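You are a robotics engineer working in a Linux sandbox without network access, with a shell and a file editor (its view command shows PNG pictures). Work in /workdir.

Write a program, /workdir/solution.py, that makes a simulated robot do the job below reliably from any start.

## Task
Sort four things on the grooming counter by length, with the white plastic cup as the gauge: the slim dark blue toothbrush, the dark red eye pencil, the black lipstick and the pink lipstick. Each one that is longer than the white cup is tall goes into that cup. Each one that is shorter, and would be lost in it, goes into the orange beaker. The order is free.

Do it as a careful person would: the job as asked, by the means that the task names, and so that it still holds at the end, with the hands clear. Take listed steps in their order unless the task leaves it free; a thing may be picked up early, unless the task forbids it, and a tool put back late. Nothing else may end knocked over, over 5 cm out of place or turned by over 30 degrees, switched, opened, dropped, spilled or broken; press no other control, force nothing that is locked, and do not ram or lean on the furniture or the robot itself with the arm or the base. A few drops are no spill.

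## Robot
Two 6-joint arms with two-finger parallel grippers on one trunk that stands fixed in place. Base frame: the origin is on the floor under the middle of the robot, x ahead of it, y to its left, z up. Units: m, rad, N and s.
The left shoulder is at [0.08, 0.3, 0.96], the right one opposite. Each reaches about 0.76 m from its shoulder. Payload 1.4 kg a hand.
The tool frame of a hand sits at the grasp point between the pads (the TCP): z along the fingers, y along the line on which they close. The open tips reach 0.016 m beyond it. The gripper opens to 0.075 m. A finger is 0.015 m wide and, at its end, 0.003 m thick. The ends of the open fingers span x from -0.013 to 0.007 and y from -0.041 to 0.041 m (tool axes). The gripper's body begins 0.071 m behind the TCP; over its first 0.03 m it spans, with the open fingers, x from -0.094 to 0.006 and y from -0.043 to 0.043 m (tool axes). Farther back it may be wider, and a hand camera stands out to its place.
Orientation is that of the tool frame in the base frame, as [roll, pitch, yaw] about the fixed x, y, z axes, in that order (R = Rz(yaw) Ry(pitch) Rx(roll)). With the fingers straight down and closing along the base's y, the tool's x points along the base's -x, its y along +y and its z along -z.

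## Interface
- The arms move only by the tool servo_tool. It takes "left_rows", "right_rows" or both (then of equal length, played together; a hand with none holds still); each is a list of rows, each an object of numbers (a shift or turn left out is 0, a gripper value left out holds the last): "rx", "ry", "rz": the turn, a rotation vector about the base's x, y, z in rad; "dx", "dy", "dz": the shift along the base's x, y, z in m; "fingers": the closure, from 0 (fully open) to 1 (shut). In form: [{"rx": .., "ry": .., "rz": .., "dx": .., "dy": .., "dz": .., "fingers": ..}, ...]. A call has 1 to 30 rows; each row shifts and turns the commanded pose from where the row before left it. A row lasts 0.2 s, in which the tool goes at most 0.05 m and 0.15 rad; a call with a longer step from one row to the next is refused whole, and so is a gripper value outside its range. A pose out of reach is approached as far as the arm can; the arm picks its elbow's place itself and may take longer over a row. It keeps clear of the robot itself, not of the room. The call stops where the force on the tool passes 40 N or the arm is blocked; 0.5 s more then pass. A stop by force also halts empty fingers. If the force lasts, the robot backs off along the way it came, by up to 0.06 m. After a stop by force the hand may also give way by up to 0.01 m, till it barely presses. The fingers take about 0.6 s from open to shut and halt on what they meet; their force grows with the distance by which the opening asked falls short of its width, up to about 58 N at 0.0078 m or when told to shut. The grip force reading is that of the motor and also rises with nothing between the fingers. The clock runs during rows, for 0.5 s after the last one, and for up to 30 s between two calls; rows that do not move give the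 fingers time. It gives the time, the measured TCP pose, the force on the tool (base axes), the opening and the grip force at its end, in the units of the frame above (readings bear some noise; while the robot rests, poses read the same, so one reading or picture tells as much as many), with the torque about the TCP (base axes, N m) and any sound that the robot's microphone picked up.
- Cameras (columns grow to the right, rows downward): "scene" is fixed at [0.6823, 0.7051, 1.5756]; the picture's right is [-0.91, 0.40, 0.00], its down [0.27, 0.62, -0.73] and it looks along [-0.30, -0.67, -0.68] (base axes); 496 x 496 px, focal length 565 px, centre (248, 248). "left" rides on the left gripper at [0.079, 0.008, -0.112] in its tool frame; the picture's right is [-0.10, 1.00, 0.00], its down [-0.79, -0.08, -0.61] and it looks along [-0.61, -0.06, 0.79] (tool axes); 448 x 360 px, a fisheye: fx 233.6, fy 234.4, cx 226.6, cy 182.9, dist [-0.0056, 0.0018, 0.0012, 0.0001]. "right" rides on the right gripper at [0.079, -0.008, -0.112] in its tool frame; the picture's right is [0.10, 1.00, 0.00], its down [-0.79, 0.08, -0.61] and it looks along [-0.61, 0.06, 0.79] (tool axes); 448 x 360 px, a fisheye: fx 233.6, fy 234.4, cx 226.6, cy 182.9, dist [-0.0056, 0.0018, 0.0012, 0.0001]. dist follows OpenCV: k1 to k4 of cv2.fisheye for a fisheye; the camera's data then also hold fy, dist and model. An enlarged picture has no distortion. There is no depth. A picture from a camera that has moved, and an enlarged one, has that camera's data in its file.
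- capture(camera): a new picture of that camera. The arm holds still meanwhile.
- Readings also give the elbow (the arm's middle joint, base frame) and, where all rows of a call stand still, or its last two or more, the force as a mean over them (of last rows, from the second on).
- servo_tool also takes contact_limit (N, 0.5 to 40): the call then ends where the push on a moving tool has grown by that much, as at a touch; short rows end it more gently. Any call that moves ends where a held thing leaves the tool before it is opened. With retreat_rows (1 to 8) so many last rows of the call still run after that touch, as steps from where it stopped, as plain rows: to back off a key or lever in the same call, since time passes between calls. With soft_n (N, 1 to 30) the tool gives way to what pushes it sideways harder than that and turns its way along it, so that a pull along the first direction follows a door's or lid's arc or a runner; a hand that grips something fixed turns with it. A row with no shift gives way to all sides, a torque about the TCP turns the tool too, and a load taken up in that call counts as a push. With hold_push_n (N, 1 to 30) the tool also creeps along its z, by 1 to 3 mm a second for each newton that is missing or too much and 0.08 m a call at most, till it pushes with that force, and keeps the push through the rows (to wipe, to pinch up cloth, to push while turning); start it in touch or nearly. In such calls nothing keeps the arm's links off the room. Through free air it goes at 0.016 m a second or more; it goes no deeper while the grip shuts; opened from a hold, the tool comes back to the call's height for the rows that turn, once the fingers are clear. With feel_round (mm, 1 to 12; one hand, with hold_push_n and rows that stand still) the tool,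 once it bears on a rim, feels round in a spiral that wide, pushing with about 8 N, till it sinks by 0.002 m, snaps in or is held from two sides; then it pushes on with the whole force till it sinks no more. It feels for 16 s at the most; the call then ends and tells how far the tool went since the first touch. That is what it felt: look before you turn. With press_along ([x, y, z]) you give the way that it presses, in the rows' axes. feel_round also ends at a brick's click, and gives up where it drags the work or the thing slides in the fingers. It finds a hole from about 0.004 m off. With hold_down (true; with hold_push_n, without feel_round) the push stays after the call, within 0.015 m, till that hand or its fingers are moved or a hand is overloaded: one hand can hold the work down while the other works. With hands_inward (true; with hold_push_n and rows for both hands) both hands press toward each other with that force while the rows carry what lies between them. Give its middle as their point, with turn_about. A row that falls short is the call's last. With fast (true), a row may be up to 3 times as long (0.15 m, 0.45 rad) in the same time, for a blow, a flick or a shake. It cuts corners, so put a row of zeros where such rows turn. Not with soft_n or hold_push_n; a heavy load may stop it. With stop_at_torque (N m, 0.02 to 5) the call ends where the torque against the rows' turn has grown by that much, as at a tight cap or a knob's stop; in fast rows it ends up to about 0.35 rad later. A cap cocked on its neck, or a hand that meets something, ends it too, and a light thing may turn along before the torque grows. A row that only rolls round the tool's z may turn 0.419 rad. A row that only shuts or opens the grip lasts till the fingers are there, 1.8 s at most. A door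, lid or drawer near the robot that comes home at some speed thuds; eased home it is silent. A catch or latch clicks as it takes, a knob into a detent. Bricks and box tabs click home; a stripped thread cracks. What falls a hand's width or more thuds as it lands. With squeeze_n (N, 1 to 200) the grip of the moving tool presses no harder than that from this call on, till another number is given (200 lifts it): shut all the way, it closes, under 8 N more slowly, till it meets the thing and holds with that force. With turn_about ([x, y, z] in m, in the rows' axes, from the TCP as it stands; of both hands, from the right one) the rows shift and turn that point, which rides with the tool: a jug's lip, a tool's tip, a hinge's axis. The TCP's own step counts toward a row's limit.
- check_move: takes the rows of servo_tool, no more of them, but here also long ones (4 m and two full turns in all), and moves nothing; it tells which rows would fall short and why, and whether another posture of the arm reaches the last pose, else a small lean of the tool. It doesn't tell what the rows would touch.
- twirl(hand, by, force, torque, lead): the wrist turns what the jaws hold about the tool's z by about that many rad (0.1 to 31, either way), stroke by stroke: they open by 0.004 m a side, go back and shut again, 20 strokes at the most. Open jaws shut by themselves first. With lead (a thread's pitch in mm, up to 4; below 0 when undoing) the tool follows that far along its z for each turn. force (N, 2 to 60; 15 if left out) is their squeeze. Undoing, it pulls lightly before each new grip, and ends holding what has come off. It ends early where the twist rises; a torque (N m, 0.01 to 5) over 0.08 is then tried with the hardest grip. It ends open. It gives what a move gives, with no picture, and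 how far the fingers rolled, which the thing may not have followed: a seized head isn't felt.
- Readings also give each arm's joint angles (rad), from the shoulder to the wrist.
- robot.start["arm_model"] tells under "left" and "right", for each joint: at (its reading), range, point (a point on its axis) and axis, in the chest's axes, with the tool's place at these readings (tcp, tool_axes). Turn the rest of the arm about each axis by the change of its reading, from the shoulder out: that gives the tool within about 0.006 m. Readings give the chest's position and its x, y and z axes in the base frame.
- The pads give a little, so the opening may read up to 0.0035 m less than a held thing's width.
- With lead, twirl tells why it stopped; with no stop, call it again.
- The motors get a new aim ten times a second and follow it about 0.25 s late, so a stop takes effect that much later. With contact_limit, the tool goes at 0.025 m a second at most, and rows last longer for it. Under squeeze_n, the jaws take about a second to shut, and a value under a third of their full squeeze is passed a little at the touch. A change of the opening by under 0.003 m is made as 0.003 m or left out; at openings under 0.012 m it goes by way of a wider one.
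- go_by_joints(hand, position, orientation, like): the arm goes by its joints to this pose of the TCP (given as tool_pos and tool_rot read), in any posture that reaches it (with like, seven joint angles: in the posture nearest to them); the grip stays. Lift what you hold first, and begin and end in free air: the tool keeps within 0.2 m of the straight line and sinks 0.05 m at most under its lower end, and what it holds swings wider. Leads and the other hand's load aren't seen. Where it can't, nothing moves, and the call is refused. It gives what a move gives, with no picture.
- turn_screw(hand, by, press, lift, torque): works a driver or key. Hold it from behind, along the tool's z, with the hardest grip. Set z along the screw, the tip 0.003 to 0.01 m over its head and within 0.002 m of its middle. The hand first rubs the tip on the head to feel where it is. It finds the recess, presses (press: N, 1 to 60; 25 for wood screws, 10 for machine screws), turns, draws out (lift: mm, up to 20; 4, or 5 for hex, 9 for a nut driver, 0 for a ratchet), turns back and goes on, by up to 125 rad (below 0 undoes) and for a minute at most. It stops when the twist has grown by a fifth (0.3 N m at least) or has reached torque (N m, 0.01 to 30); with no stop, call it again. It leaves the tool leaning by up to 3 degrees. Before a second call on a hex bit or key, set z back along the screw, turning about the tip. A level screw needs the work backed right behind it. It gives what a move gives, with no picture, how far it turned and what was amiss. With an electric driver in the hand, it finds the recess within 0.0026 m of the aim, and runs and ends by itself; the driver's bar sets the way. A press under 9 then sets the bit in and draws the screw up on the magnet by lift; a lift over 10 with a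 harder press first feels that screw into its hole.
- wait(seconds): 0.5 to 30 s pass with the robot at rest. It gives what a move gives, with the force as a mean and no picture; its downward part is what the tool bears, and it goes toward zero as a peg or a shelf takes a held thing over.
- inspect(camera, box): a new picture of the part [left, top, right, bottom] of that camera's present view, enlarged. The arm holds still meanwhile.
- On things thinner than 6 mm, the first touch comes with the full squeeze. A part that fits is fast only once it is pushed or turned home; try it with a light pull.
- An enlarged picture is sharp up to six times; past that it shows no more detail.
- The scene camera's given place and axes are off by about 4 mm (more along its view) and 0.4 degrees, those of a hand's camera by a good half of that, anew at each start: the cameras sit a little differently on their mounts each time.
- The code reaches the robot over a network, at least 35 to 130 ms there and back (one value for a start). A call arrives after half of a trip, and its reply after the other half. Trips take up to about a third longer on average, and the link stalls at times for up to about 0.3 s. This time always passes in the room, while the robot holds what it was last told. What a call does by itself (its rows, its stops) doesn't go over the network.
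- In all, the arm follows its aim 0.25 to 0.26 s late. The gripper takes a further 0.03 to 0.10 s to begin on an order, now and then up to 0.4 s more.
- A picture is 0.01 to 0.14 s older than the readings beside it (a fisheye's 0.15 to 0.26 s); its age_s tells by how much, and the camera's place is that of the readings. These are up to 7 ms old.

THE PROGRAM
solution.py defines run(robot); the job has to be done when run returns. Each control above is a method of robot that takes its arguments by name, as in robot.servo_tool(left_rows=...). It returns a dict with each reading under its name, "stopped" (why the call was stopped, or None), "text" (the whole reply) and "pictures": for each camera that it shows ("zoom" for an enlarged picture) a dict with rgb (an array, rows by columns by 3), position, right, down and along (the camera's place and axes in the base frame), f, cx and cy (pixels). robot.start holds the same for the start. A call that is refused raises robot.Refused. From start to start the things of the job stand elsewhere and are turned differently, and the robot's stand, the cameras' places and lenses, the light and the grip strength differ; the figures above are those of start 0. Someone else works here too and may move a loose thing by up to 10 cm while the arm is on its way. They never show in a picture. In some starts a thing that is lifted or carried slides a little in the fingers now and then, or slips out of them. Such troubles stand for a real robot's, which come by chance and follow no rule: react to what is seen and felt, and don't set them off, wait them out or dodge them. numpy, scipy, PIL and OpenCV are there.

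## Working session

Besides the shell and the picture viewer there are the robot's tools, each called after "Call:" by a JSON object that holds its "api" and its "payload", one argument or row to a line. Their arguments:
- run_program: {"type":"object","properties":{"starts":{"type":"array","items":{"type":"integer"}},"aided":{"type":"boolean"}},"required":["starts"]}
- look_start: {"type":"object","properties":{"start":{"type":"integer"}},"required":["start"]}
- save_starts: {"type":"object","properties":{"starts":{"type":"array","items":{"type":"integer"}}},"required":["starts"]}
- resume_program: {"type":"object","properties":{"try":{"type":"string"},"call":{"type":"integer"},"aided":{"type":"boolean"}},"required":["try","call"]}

Start 0 reads:
clock: 0.0
left_tool_pos: [0.3976, 0.2984, 0.8858]
left_tool_rot: [3.135, 0.004, 3.13]
left_wrist_force: [-0.2, 0.0, -0.1]
left_torque: [0.02, 0.0, -0.04]
left_width: 0.0751
left_grip_force: 0.0
left_joint angles: [0.009, 0.466, 0.0, 1.625, 1.047, 1.578, -0.005]
left_elbow: [0.199, 0.2991, 1.1959]
right_tool_pos: [0.3985, -0.2977, 0.8845]
right_tool_rot: [3.134, 0.007, -3.133]
right_wrist_force: [0.4, 1.0, -0.4]
right_torque: [0.01, 0.01, 0.02]
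right_width: 0.0751
right_grip_force: 0.0
right_joint angles: [0.003, 0.468, 0.0, 1.628, 1.04, 1.564, -0.003]
right_elbow: [0.199, -0.2991, 1.1958]
chest position: [0.0002, -0.0001, 0.9601]
chest axes: [[1.0, 0.0, 0.0], [0.0, 1.0, 0.0], [0.0, 0.0, 1.0]]
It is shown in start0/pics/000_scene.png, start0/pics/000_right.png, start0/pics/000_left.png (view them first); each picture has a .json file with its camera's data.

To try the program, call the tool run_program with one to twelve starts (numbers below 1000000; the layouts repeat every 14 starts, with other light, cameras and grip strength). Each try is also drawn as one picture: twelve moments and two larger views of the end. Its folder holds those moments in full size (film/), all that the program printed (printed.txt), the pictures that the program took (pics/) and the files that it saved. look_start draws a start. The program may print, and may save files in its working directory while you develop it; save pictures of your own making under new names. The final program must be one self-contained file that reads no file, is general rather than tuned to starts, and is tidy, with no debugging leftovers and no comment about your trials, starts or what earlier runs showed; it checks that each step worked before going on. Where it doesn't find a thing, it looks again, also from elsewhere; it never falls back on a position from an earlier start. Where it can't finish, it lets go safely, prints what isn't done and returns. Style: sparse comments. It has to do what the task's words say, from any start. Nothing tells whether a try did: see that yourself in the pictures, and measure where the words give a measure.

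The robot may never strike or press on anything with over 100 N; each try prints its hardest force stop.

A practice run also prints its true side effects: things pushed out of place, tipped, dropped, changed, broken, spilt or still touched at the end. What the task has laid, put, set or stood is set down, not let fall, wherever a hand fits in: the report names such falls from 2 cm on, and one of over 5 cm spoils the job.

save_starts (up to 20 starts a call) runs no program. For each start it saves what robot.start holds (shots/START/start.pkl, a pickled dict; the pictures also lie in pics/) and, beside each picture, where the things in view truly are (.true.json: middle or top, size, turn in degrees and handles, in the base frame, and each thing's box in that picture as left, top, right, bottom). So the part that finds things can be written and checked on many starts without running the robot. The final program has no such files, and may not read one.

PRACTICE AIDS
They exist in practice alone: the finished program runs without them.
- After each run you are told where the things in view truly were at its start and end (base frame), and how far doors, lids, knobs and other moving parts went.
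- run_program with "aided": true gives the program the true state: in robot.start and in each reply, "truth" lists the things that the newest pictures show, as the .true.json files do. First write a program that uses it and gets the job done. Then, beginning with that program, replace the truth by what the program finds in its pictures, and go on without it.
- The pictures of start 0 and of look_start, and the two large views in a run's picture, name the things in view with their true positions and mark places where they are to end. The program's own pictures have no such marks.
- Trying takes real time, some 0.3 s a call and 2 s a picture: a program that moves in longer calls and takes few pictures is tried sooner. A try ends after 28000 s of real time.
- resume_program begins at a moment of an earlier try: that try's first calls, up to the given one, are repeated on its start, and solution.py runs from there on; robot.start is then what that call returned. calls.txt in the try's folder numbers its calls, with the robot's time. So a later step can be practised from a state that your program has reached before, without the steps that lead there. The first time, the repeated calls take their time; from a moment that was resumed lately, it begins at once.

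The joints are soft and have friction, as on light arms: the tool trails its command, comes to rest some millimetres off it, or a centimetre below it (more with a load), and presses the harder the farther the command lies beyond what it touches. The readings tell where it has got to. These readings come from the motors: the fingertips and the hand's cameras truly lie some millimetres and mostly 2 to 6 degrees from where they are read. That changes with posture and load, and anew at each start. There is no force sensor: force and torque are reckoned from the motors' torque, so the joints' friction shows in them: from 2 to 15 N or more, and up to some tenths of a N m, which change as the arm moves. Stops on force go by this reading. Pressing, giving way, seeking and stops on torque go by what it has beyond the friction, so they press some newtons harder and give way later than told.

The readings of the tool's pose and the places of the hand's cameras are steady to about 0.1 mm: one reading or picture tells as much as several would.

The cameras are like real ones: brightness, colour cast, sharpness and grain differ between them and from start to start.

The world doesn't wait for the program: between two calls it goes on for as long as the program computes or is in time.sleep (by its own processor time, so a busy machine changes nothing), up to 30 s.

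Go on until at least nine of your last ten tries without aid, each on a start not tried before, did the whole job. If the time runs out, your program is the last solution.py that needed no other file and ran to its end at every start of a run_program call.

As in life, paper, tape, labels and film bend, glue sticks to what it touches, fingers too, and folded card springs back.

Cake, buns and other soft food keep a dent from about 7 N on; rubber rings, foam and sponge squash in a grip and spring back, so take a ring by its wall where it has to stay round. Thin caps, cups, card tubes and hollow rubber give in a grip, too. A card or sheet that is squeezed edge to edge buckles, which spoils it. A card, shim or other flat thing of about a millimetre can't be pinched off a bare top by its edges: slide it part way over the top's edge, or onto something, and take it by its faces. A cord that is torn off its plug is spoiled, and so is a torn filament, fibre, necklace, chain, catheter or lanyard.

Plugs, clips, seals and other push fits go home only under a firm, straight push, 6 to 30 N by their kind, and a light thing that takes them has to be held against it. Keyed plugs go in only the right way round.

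```bash
cd /workdir; ls -laR . | head -50; cat start0/pics/*.json; nproc; free -g; python3 -c "import sys,cv2,scipy,numpy;print(sys.version,cv2.__version__,scipy.__version__,numpy.__version__)"; pip list 2>/dev/null
```

```text
.:
total 16
drwxr-xr-x  4 agent agent 4096 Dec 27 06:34 .
drwxr-xr-x 22 root  root  4096 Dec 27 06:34 ..
drwxr-xr-x  2 agent agent 4096 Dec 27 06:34 pics
drwxr-xr-x  3 agent agent 4096 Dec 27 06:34 start0

./pics:
total 8
drwxr-xr-x 2 agent agent 4096 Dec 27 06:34 .
drwxr-xr-x 4 agent agent 4096 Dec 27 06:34 ..

./start0:
total 12
drwxr-xr-x 3 agent agent 4096 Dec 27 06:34 .
drwxr-xr-x 4 agent agent 4096 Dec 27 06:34 ..
drwxr-xr-x 2 agent agent 4096 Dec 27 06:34 pics

./start0/pics:
total 896
drwxr-xr-x 2 agent agent   4096 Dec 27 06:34 .
drwxr-xr-x 3 agent agent   4096 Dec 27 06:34 ..
-rw-r--r-- 1 agent agent    273 Jan  1  1970 000_left.json
-rw-r--r-- 1 agent agent 236563 Jan  1  1970 000_left.png
-rw-r--r-- 1 agent agent    273 Jan  1  1970 000_right.json
-rw-r--r-- 1 agent agent 245721 Jan  1  1970 000_right.png
-rw-r--r-- 1 agent agent    197 Jan  1  1970 000_scene.json
-rw-r--r-- 1 agent agent 412122 Jan  1  1970 000_scene.png
{"position": [0.3181, 0.3067, 0.9972], "right": [0.109, 0.994, 0.0075], "down": [0.7841, -0.0906, 0.6139], "along": [0.6109, -0.0611, -0.7893], "f": 233.6, "cx": 226.6, "cy": 182.9, "fy": 234.4, "dist": [-0.0056, 0.0018, 0.0012, 0.0001], "model": "fisheye", "age_s": 0.217}{"position": [0.319, -0.3069, 0.995], "right": [-0.1066, 0.9943, 0.0057], "down": [0.7825, 0.0804, 0.6175], "along": [0.6136, 0.0703, -0.7866], "f": 233.6, "cx": 226.6, "cy": 182.9, "fy": 234.4, "dist": [-0.0056, 0.0018, 0.0012, 0.0001], "model": "fisheye", "age_s": 0.173}{"position": [0.6823, 0.7051, 1.5756], "right": [-0.9147, 0.4042, 0.0], "down":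 [0.2745, 0.6211, -0.7341], "along": [-0.2967, -0.6715, -0.679], "f": 565.3, "cx": 248.0, "cy": 248.0, "age_s": 0.091}2
               total        used        free      shared  buff/cache   available
Mem:               3           0           3           0           0           3
Swap:              0           0           0
3.13.15 (main, Aug  5 2026, 12:25:43) [GCC 15.3.0] 4.12.0 1.16.1 2.3.5
```

View /workdir/start0/pics/000_scene.png

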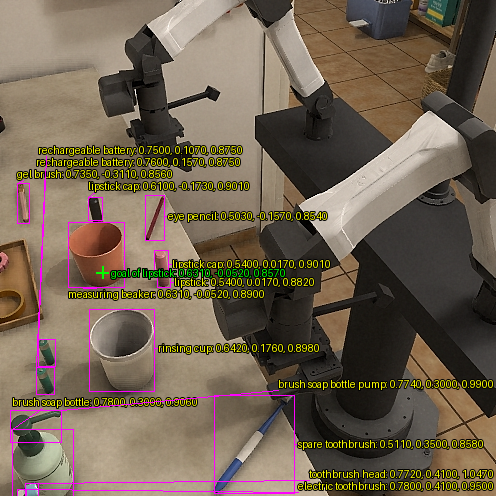

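View /workdir/start0/pics/000_left.png

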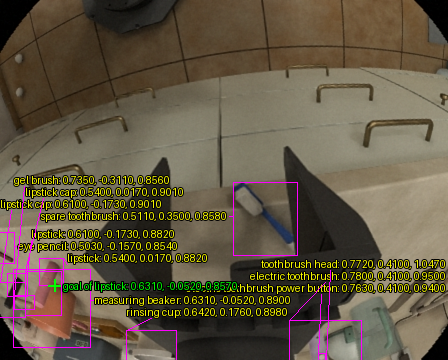

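View /workdir/start0/pics/000_right.png

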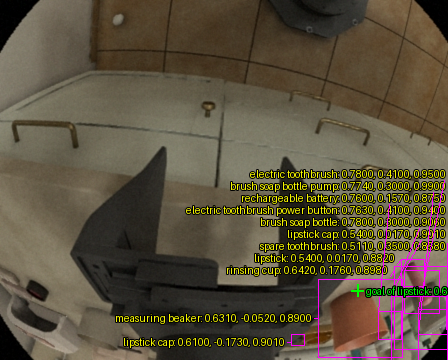

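Call:
{"api": "save_starts", "payload": {
  "starts": [0,1,2,3,4,5,6,7,8,9,10,11,12,13,14,15,16,17,18,19]
}}

```text
shots/0: start.pkl, pics/000_scene.true.json, pics/000_right.true.json, pics/000_left.true.json
shots/1: start.pkl, pics/000_scene.true.json, pics/000_right.true.json, pics/000_left.true.json
shots/2: start.pkl, pics/000_scene.true.json, pics/000_right.true.json, pics/000_left.true.json
shots/3: start.pkl, pics/000_scene.true.json, pics/000_right.true.json, pics/000_left.true.json
shots/4: start.pkl, pics/000_scene.true.json, pics/000_right.true.json, pics/000_left.true.json
shots/5: start.pkl, pics/000_scene.true.json, pics/000_right.true.json, pics/000_left.true.json
shots/6: start.pkl, pics/000_scene.true.json, pics/000_right.true.json, pics/000_left.true.json
shots/7: start.pkl, pics/000_scene.true.json, pics/000_right.true.json, pics/000_left.true.json
shots/8: start.pkl, pics/000_scene.true.json, pics/000_right.true.json, pics/000_left.true.json
shots/9: start.pkl, pics/000_scene.true.json, pics/000_right.true.json, pics/000_left.true.json
shots/10: start.pkl, pics/000_scene.true.json, pics/000_right.true.json, pics/000_left.true.json
shots/11: start.pkl, pics/000_scene.true.json, pics/000_right.true.json, pics/000_left.true.json
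shots/12: start.pkl, pics/000_scene.true.json, pics/000_right.true.json, pics/000_left.true.json
shots/13: start.pkl, pics/000_scene.true.json, pics/000_right.true.json, pics/000_left.true.json
shots/14: start.pkl, pics/000_scene.true.json, pics/000_right.true.json, pics/000_left.true.json
shots/15: start.pkl, pics/000_scene.true.json, pics/000_right.true.json, pics/000_left.true.json
shots/16: start.pkl, pics/000_scene.true.json, pics/000_right.true.json, pics/000_left.true.json
shots/17: start.pkl, pics/000_scene.true.json, pics/000_right.true.json, pics/000_left.true.json
shots/18: start.pkl, pics/000_scene.true.json, pics/000_right.true.json, pics/000_left.true.json
shots/19: start.pkl, pics/000_scene.true.json, pics/000_right.true.json, pics/000_left.true.json
```

```bash
cd /workdir; ls -R shots/0; cat shots/0/pics/000_scene.true.json; python3 -c "
import pickle
s=pickle.load(open('shots/0/start.pkl','rb'))
for k,v in s.items():
    if k=='pictures':
        for c,p in v.items(): print(c,{a:(b if a!='rgb' else b.shape) for a,b in p.items()})
    else: print(k,repr(v))
"
```

```text
shots/0:
pics
start.pkl

shots/0/pics:
000_left.json
000_left.png
000_left.true.json
000_right.json
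000_right.png
000_right.true.json
000_scene.json
000_scene.png
000_scene.true.json
{"time_s": 0.0, "things": [{"name": "eye pencil", "centre": [0.503, -0.157, 0.854], "size": [0.125, 0.008, 0.007], "yaw": -121.0, "tilt": 0, "foot_top_z": [0.85, 0.857], "box": [145, 195, 164, 240]}, {"name": "rinsing cup", "centre": [0.642, 0.176, 0.898], "size": [0.088, 0.086, 0.096], "yaw": 117.0, "tilt": 0, "foot_top_z": [0.85, 0.946], "box": [89, 309, 154, 391]}, {"name": "lipstick", "centre": [0.61, -0.173, 0.882], "size": [0.02, 0.02, 0.064], "yaw": 90.0, "tilt": 0, "foot_top_z": [0.85, 0.914]}, {"name": "measuring beaker", "centre": [0.631, -0.052, 0.89], "size": [0.09, 0.088, 0.08], "yaw": -137.0, "tilt": 0, "foot_top_z": [0.85, 0.93], "box": [68, 222, 124, 287]}, {"name": "lipstick", "centre": [0.54, 0.017, 0.882], "size": [0.02, 0.02, 0.064], "yaw": 90.0, "tilt": 0, "foot_top_z": [0.85, 0.914], "box": [157, 273, 170, 287]}, {"name": "spare toothbrush", "centre": [0.511, 0.35, 0.858], "size": [0.011, 0.186, 0.017], "yaw": 120.0, "tilt": 0, "foot_top_z": [0.85, 0.866], "box": [214, 395, 294, 493]}, {"name": "lipstick cap", "centre": [0.61, -0.173, 0.901], "size": [0.021, 0.02, 0.043], "yaw": 90.0, "tilt": 0, "foot_top_z": [0.879, 0.922], "box": [88, 197, 102, 220]}, {"name": "lipstick cap", "centre": [0.54, 0.017, 0.901], "size": [0.021, 0.02, 0.043], "yaw": 90.0, "tilt": 0, "foot_top_z": [0.879, 0.922], "box": [154, 250, 168, 276]}, {"name": "gel brush", "centre": [0.735, -0.311, 0.856], "size": [0.132, 0.014, 0.012], "yaw": -92.0, "tilt": 0, "foot_top_z": [0.85, 0.862], "box": [17, 183, 29, 223]}, {"name": "brush soap bottle", "centre": [0.78, 0.3, 0.906], "size": [0.056, 0.056, 0.112], "yaw": -90.0, "tilt": 0, "foot_top_z": [0.85, 0.962], "box": [12, 429, 73, 496]}, {"name": "electric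 toothbrush power button", "centre": [0.763, 0.41, 0.94], "handles": [[0.761, 0.41, 0.94]], "moves": "slides", "axis": [1.0, 0.0, 0.0], "now": -0.0, "shut_open": [0.0, 0.002]}, {"name": "rechargeable battery", "centre": [0.76, 0.157, 0.875], "size": [0.014, 0.014, 0.05], "yaw": 90.0, "tilt": 0, "foot_top_z": [0.85, 0.9], "box": [36, 367, 54, 394]}, {"name": "brush soap bottle pump", "centre": [0.774, 0.3, 0.99], "handles": [[0.78, 0.3, 1.0]], "moves": "slides", "axis": [0.0, 0.0, -1.0], "now": -0.0, "shut_open": [0.0, 0.014], "box": [10, 410, 61, 442]}, {"name": "electric toothbrush", "centre": [0.78, 0.41, 0.95], "size": [0.03, 0.03, 0.2], "yaw": -90.0, "tilt": 0, "foot_top_z": [0.85, 1.05], "box": [17, 489, 26, 496]}, {"name": "rechargeable battery", "centre": [0.75, 0.107, 0.875], "size": [0.014, 0.014, 0.05], "yaw": 90.0, "tilt": 0, "foot_top_z": [0.85, 0.9], "box": [38, 339, 55, 366]}, {"name": "toothbrush head", "centre": [0.772, 0.41, 1.047], "moves": "turns", "axis": [1.0, 0.0, 0.0], "pivot": [0.78, 0.41, 1.047], "now": -0.0, "shut_open": [0.0, 360.0], "box": [25, 483, 38, 496]}]}stopped None
text 'clock: 0.0\nleft_tool_pos: [0.3976, 0.2984, 0.8858]\nleft_tool_rot: [3.135, 0.004, 3.13]\nleft_wrist_force: [-0.2, 0.0, -0.1]\nleft_torque: [0.02, 0.0, -0.04]\nleft_width: 0.0751\nleft_grip_force: 0.0\nleft_joint angles: [0.009, 0.466, 0.0, 1.625, 1.047, 1.578, -0.005]\nleft_elbow: [0.199, 0.2991, 1.1959]\nright_tool_pos: [0.3985, -0.2977, 0.8845]\nright_tool_rot: [3.134, 0.007, -3.133]\nright_wrist_force: [0.4, 1.0, -0.4]\nright_torque: [0.01, 0.01, 0.02]\nright_width: 0.0751\nright_grip_force: 0.0\nright_joint angles: [0.003, 0.468, 0.0, 1.628, 1.04, 1.564, -0.003]\nright_elbow: [0.199, -0.2991, 1.1958]\nchest position: [0.0002, -0.0001, 0.9601]\nchest axes: [[1.0, 0.0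, 0.0], [0.0, 1.0, 0.0], [0.0, 0.0, 1.0]]'
clock 0.0
left_tool_pos [0.3976, 0.2984, 0.8858]
left_tool_rot [3.135, 0.004, 3.13]
left_wrist_force [-0.2, 0.0, -0.1]
left_torque [0.02, 0.0, -0.04]
left_width 0.0751
left_grip_force 0.0
left_joint angles [0.009, 0.466, 0.0, 1.625, 1.047, 1.578, -0.005]
left_elbow [0.199, 0.2991, 1.1959]
right_tool_pos [0.3985, -0.2977, 0.8845]
right_tool_rot [3.134, 0.007, -3.133]
right_wrist_force [0.4, 1.0, -0.4]
right_torque [0.01, 0.01, 0.02]
right_width 0.0751
right_grip_force 0.0
right_joint angles [0.003, 0.468, 0.0, 1.628, 1.04, 1.564, -0.003]
right_elbow [0.199, -0.2991, 1.1958]
chest position [0.0002, -0.0001, 0.9601]
chest axes [[1.0, 0.0, 0.0], [0.0, 1.0, 0.0], [0.0, 0.0, 1.0]]
scene {'position': array([0.6823, 0.7051, 1.5756]), 'right': array([-0.9147,  0.4042,  0.    ]), 'down': array([ 0.2745,  0.6211, -0.7341]), 'along': array([-0.2967, -0.6715, -0.679 ]), 'f': 565.3, 'cx': 248.0, 'cy': 248.0, 'age_s': 0.091, 'rgb': (496, 496, 3)}
right {'position': array([ 0.319 , -0.3069,  0.995 ]), 'right': array([-0.1066,  0.9943,  0.0057]), 'down': array([0.7825, 0.0804, 0.6175]), 'along': array([ 0.6136,  0.0703, -0.7866]), 'f': 233.6, 'cx': 226.6, 'cy': 182.9, 'fy': 234.4, 'dist': array([-0.0056,  0.0018,  0.0012,  0.0001]), 'model': 'fisheye', 'age_s': 0.173, 'rgb': (360, 448, 3)}
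left {'position': array([0.3181, 0.3067, 0.9972]), 'right': array([0.109 , 0.994 , 0.0075]), 'down': array([ 0.7841, -0.0906,  0.6139]), 'along': array([ 0.6109, -0.0611, -0.7893]), 'f': 233.6, 'cx': 226.6, 'cy': 182.9, 'fy': 234.4, 'dist': array([-0.0056,  0.0018,  0.0012,  0.0001]), 'model': 'fisheye', 'age_s': 0.217, 'rgb': (360, 448, 3)}
arm_model {'left': {'at': [0.00855, 0.46548, 0.0, 1.62543, 1.04772, 1.57795, -0.00436], 'range': [[-2.58309, 3.01942], [-1.53589, 2.05949], [0.0, 0.0], [0.03491, 3.05433], [-1.53589, 1.53589], [0.03491, 3.10669], [-2.05949, 2.05949]], 'point': [[0.06, 0.3, -0.0409], [0.08, 0.2998, 0.0], [0.08, 0.2998, 0.0], [0.1985, 0.2988, 0.2359], [0.4409, 0.2967, 0.1662], [0.4806, 0.2964, 0.0923], [0.4412, 0.297, 0.0569]], 'axis': [[0.0, 0.0, -1.0], [0.0085, 1.0, 0.0], [0.0, 0.0, 0.0], [0.0085, 1.0, 0.0], [0.0085, 1.0, 0.0], [1.0, -0.0085, 0.0029], [-0.003, -0.0071, 1.0]], 'slides': [False, False, False, False, False, False, False], 'tcp': [0.3976, 0.2985, -0.0742], 'tool_axes': [[-0.9999, 0.0129, -0.0029], [0.0129, 0.9999, 0.0071], [0.003, 0.0071, -1.0]]}, 'right': {'at': [0.00401, 0.4674, 0.0, 1.62787, 1.04022, 1.56416, -0.00401], 'range': [[-2.58309, 3.01942], [-1.53589, 2.05949], [0.0, 0.0], [0.03491, 3.05433], [-1.53589, 1.53589], [0.03491, 3.10669], [-2.05949, 2.05949]], 'point': [[0.06, -0.3, -0.0409], [0.08, -0.2999, 0.0], [0.08, -0.2999, 0.0], [0.1989, -0.2994, 0.2357], [0.4411, -0.2985, 0.1649], [0.481, -0.2983, 0.0912], [0.4417, -0.2983, 0.0557]], 'axis': [[0.0, 0.0, 1.0], [-0.0039, 1.0, 0.0], [0.0, 0.0, 0.0], [-0.0039, 1.0, 0.0], [-0.0039, 1.0, 0.0], [-1.0, -0.0039, -0.0062], [0.0062, 0.0067, -1.0]], 'slides': [False, False, False, False, False, False, False], 'tcp': [0.3985, -0.2977, -0.0756], 'tool_axes': [[-1.0, -0.008, -0.0062], [-0.008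, 0.9999, 0.0066], [0.0062, 0.0067, -1.0]]}}
```

```bash
cd /workdir; mkdir -p dev; python3 -c "
import pickle,cv2,numpy as np
ims=[]
for i in range(20):
    s=pickle.load(open(f'shots/{i}/start.pkl','rb'))
    im=s['pictures']['scene']['rgb'][:,:,::-1].copy()
    cv2.putText(im,str(i),(5,25),0,0.9,(0,255,255),2)
    ims.append(im)
    p=s['pictures']['scene']
    print(i,im.shape,p['position'],p['along'],p['f'],s['left_tool_pos'],s['chest position'])
for k in range(0,20,4):
    cv2.imwrite(f'dev/m{k//4}.png',cv2.resize(np.vstack([np.hstack(ims[k:k+2]),np.hstack(ims[k+2:k+4])]),None,fx=1.4,fy=1.4,interpolation=cv2.INTER_CUBIC))
"
```

```text
0 (496, 496, 3) [0.6823 0.7051 1.5756] [-0.2967 -0.6715 -0.679 ] 565.3 [0.3976, 0.2984, 0.8858] [0.0002, -0.0001, 0.9601]
1 (496, 496, 3) [ 0.9712 -0.4577  1.9902] [-0.4383  0.4036 -0.8031] 681.4 [0.3992, 0.3001, 0.8849] [-0.0, -0.0001, 0.96]
2 (496, 496, 3) [ 0.6529 -0.5409  1.6542] [-0.2005  0.6209 -0.7578] 585.5 [0.3978, 0.3012, 0.8851] [-0.0, 0.0, 0.9599]
3 (496, 496, 3) [ 0.7085 -0.6459  1.5359] [-0.2588  0.7739 -0.5781] 644.9 [0.3974, 0.2985, 0.8849] [0.0001, -0.0002, 0.9602]
4 (496, 496, 3) [ 0.7995 -0.5694  1.572 ] [-0.3527  0.6312 -0.6908] 585.5 [0.3978, 0.3023, 0.8863] [0.0001, -0.0, 0.9599]
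5 (496, 496, 3) [ 0.6262 -0.5787  1.6242] [-0.1735  0.652  -0.7381] 596.8 [0.3952, 0.3007, 0.8912] [0.0001, 0.0, 0.9601]
6 (496, 496, 3) [0.7987 0.8422 1.8676] [-0.3004 -0.6189 -0.7257] 681.4 [0.3976, 0.2989, 0.8866] [-0.0001, 0.0001, 0.9599]
7 (496, 496, 3) [0.9846 0.5633 1.5133] [-0.6326 -0.5124 -0.5807] 578.2 [0.3972, 0.3023, 0.8853] [0.0001, 0.0, 0.96]
8 (496, 496, 3) [0.56   0.7441 1.5377] [-0.1667 -0.7377 -0.6543] 544.8 [0.398, 0.301, 0.8851] [0.0001, 0.0001, 0.9598]
9 (496, 496, 3) [0.8855 0.3222 1.6501] [-0.5364 -0.3981 -0.7442] 563.6 [0.3977, 0.2977, 0.8854] [0.0001, -0.0001, 0.9599]
10 (496, 496, 3) [0.9266 0.4126 1.6099] [-0.5028 -0.4593 -0.7323] 611.4 [0.3973, 0.3004, 0.885] [-0.0001, -0.0, 0.9599]
11 (496, 496, 3) [ 0.9048 -0.419   1.6231] [-0.5161  0.4453 -0.7317] 576.7 [0.3983, 0.2978, 0.8848] [-0.0, 0.0001, 0.9599]
12 (496, 496, 3) [0.7319 0.6019 1.5059] [-0.3339 -0.716  -0.6131] 588.5 [0.3974, 0.2992, 0.8856] [0.0001, -0.0001, 0.9599]
13 (496, 496, 3) [0.6113 0.6653 1.5948] [-0.2038 -0.6713 -0.7126] 527.7 [0.3979, 0.2999, 0.886] [0.0, -0.0001, 0.96]
14 (496, 496, 3) [0.7805 0.6108 1.6351] [-0.3934 -0.5674 -0.7234] 531.2 [0.3976, 0.2985, 0.8858] [-0.0001, 0.0, 0.9599]
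15 (496, 496, 3) [ 0.88   -0.5061  1.5209] [-0.5161  0.6219 -0.589 ] 664.6 [0.3992, 0.2972, 0.8848] [0.0, 0.0, 0.9602]
16 (496, 496, 3) [0.7631 0.5509 1.5993] [-0.2793 -0.6615 -0.696 ] 681.4 [0.3976, 0.2999, 0.8859] [-0.0, -0.0, 0.9601]
17 (496, 496, 3) [0.4284 0.5606 1.7485] [ 0.0849 -0.5263 -0.8461] 511.2 [0.3972, 0.3006, 0.8845] [0.0001, -0.0001, 0.96]
18 (496, 496, 3) [ 0.9088 -0.465   1.6018] [-0.4652  0.5112 -0.7227] 586.9 [0.3976, 0.2986, 0.8859] [-0.0001, -0.0, 0.9601]
19 (496, 496, 3) [0.9553 0.531  1.4858] [-0.5305 -0.6067 -0.592 ] 632.1 [0.3941, 0.297, 0.8882] [-0.0001, -0.0002, 0.9601]
```

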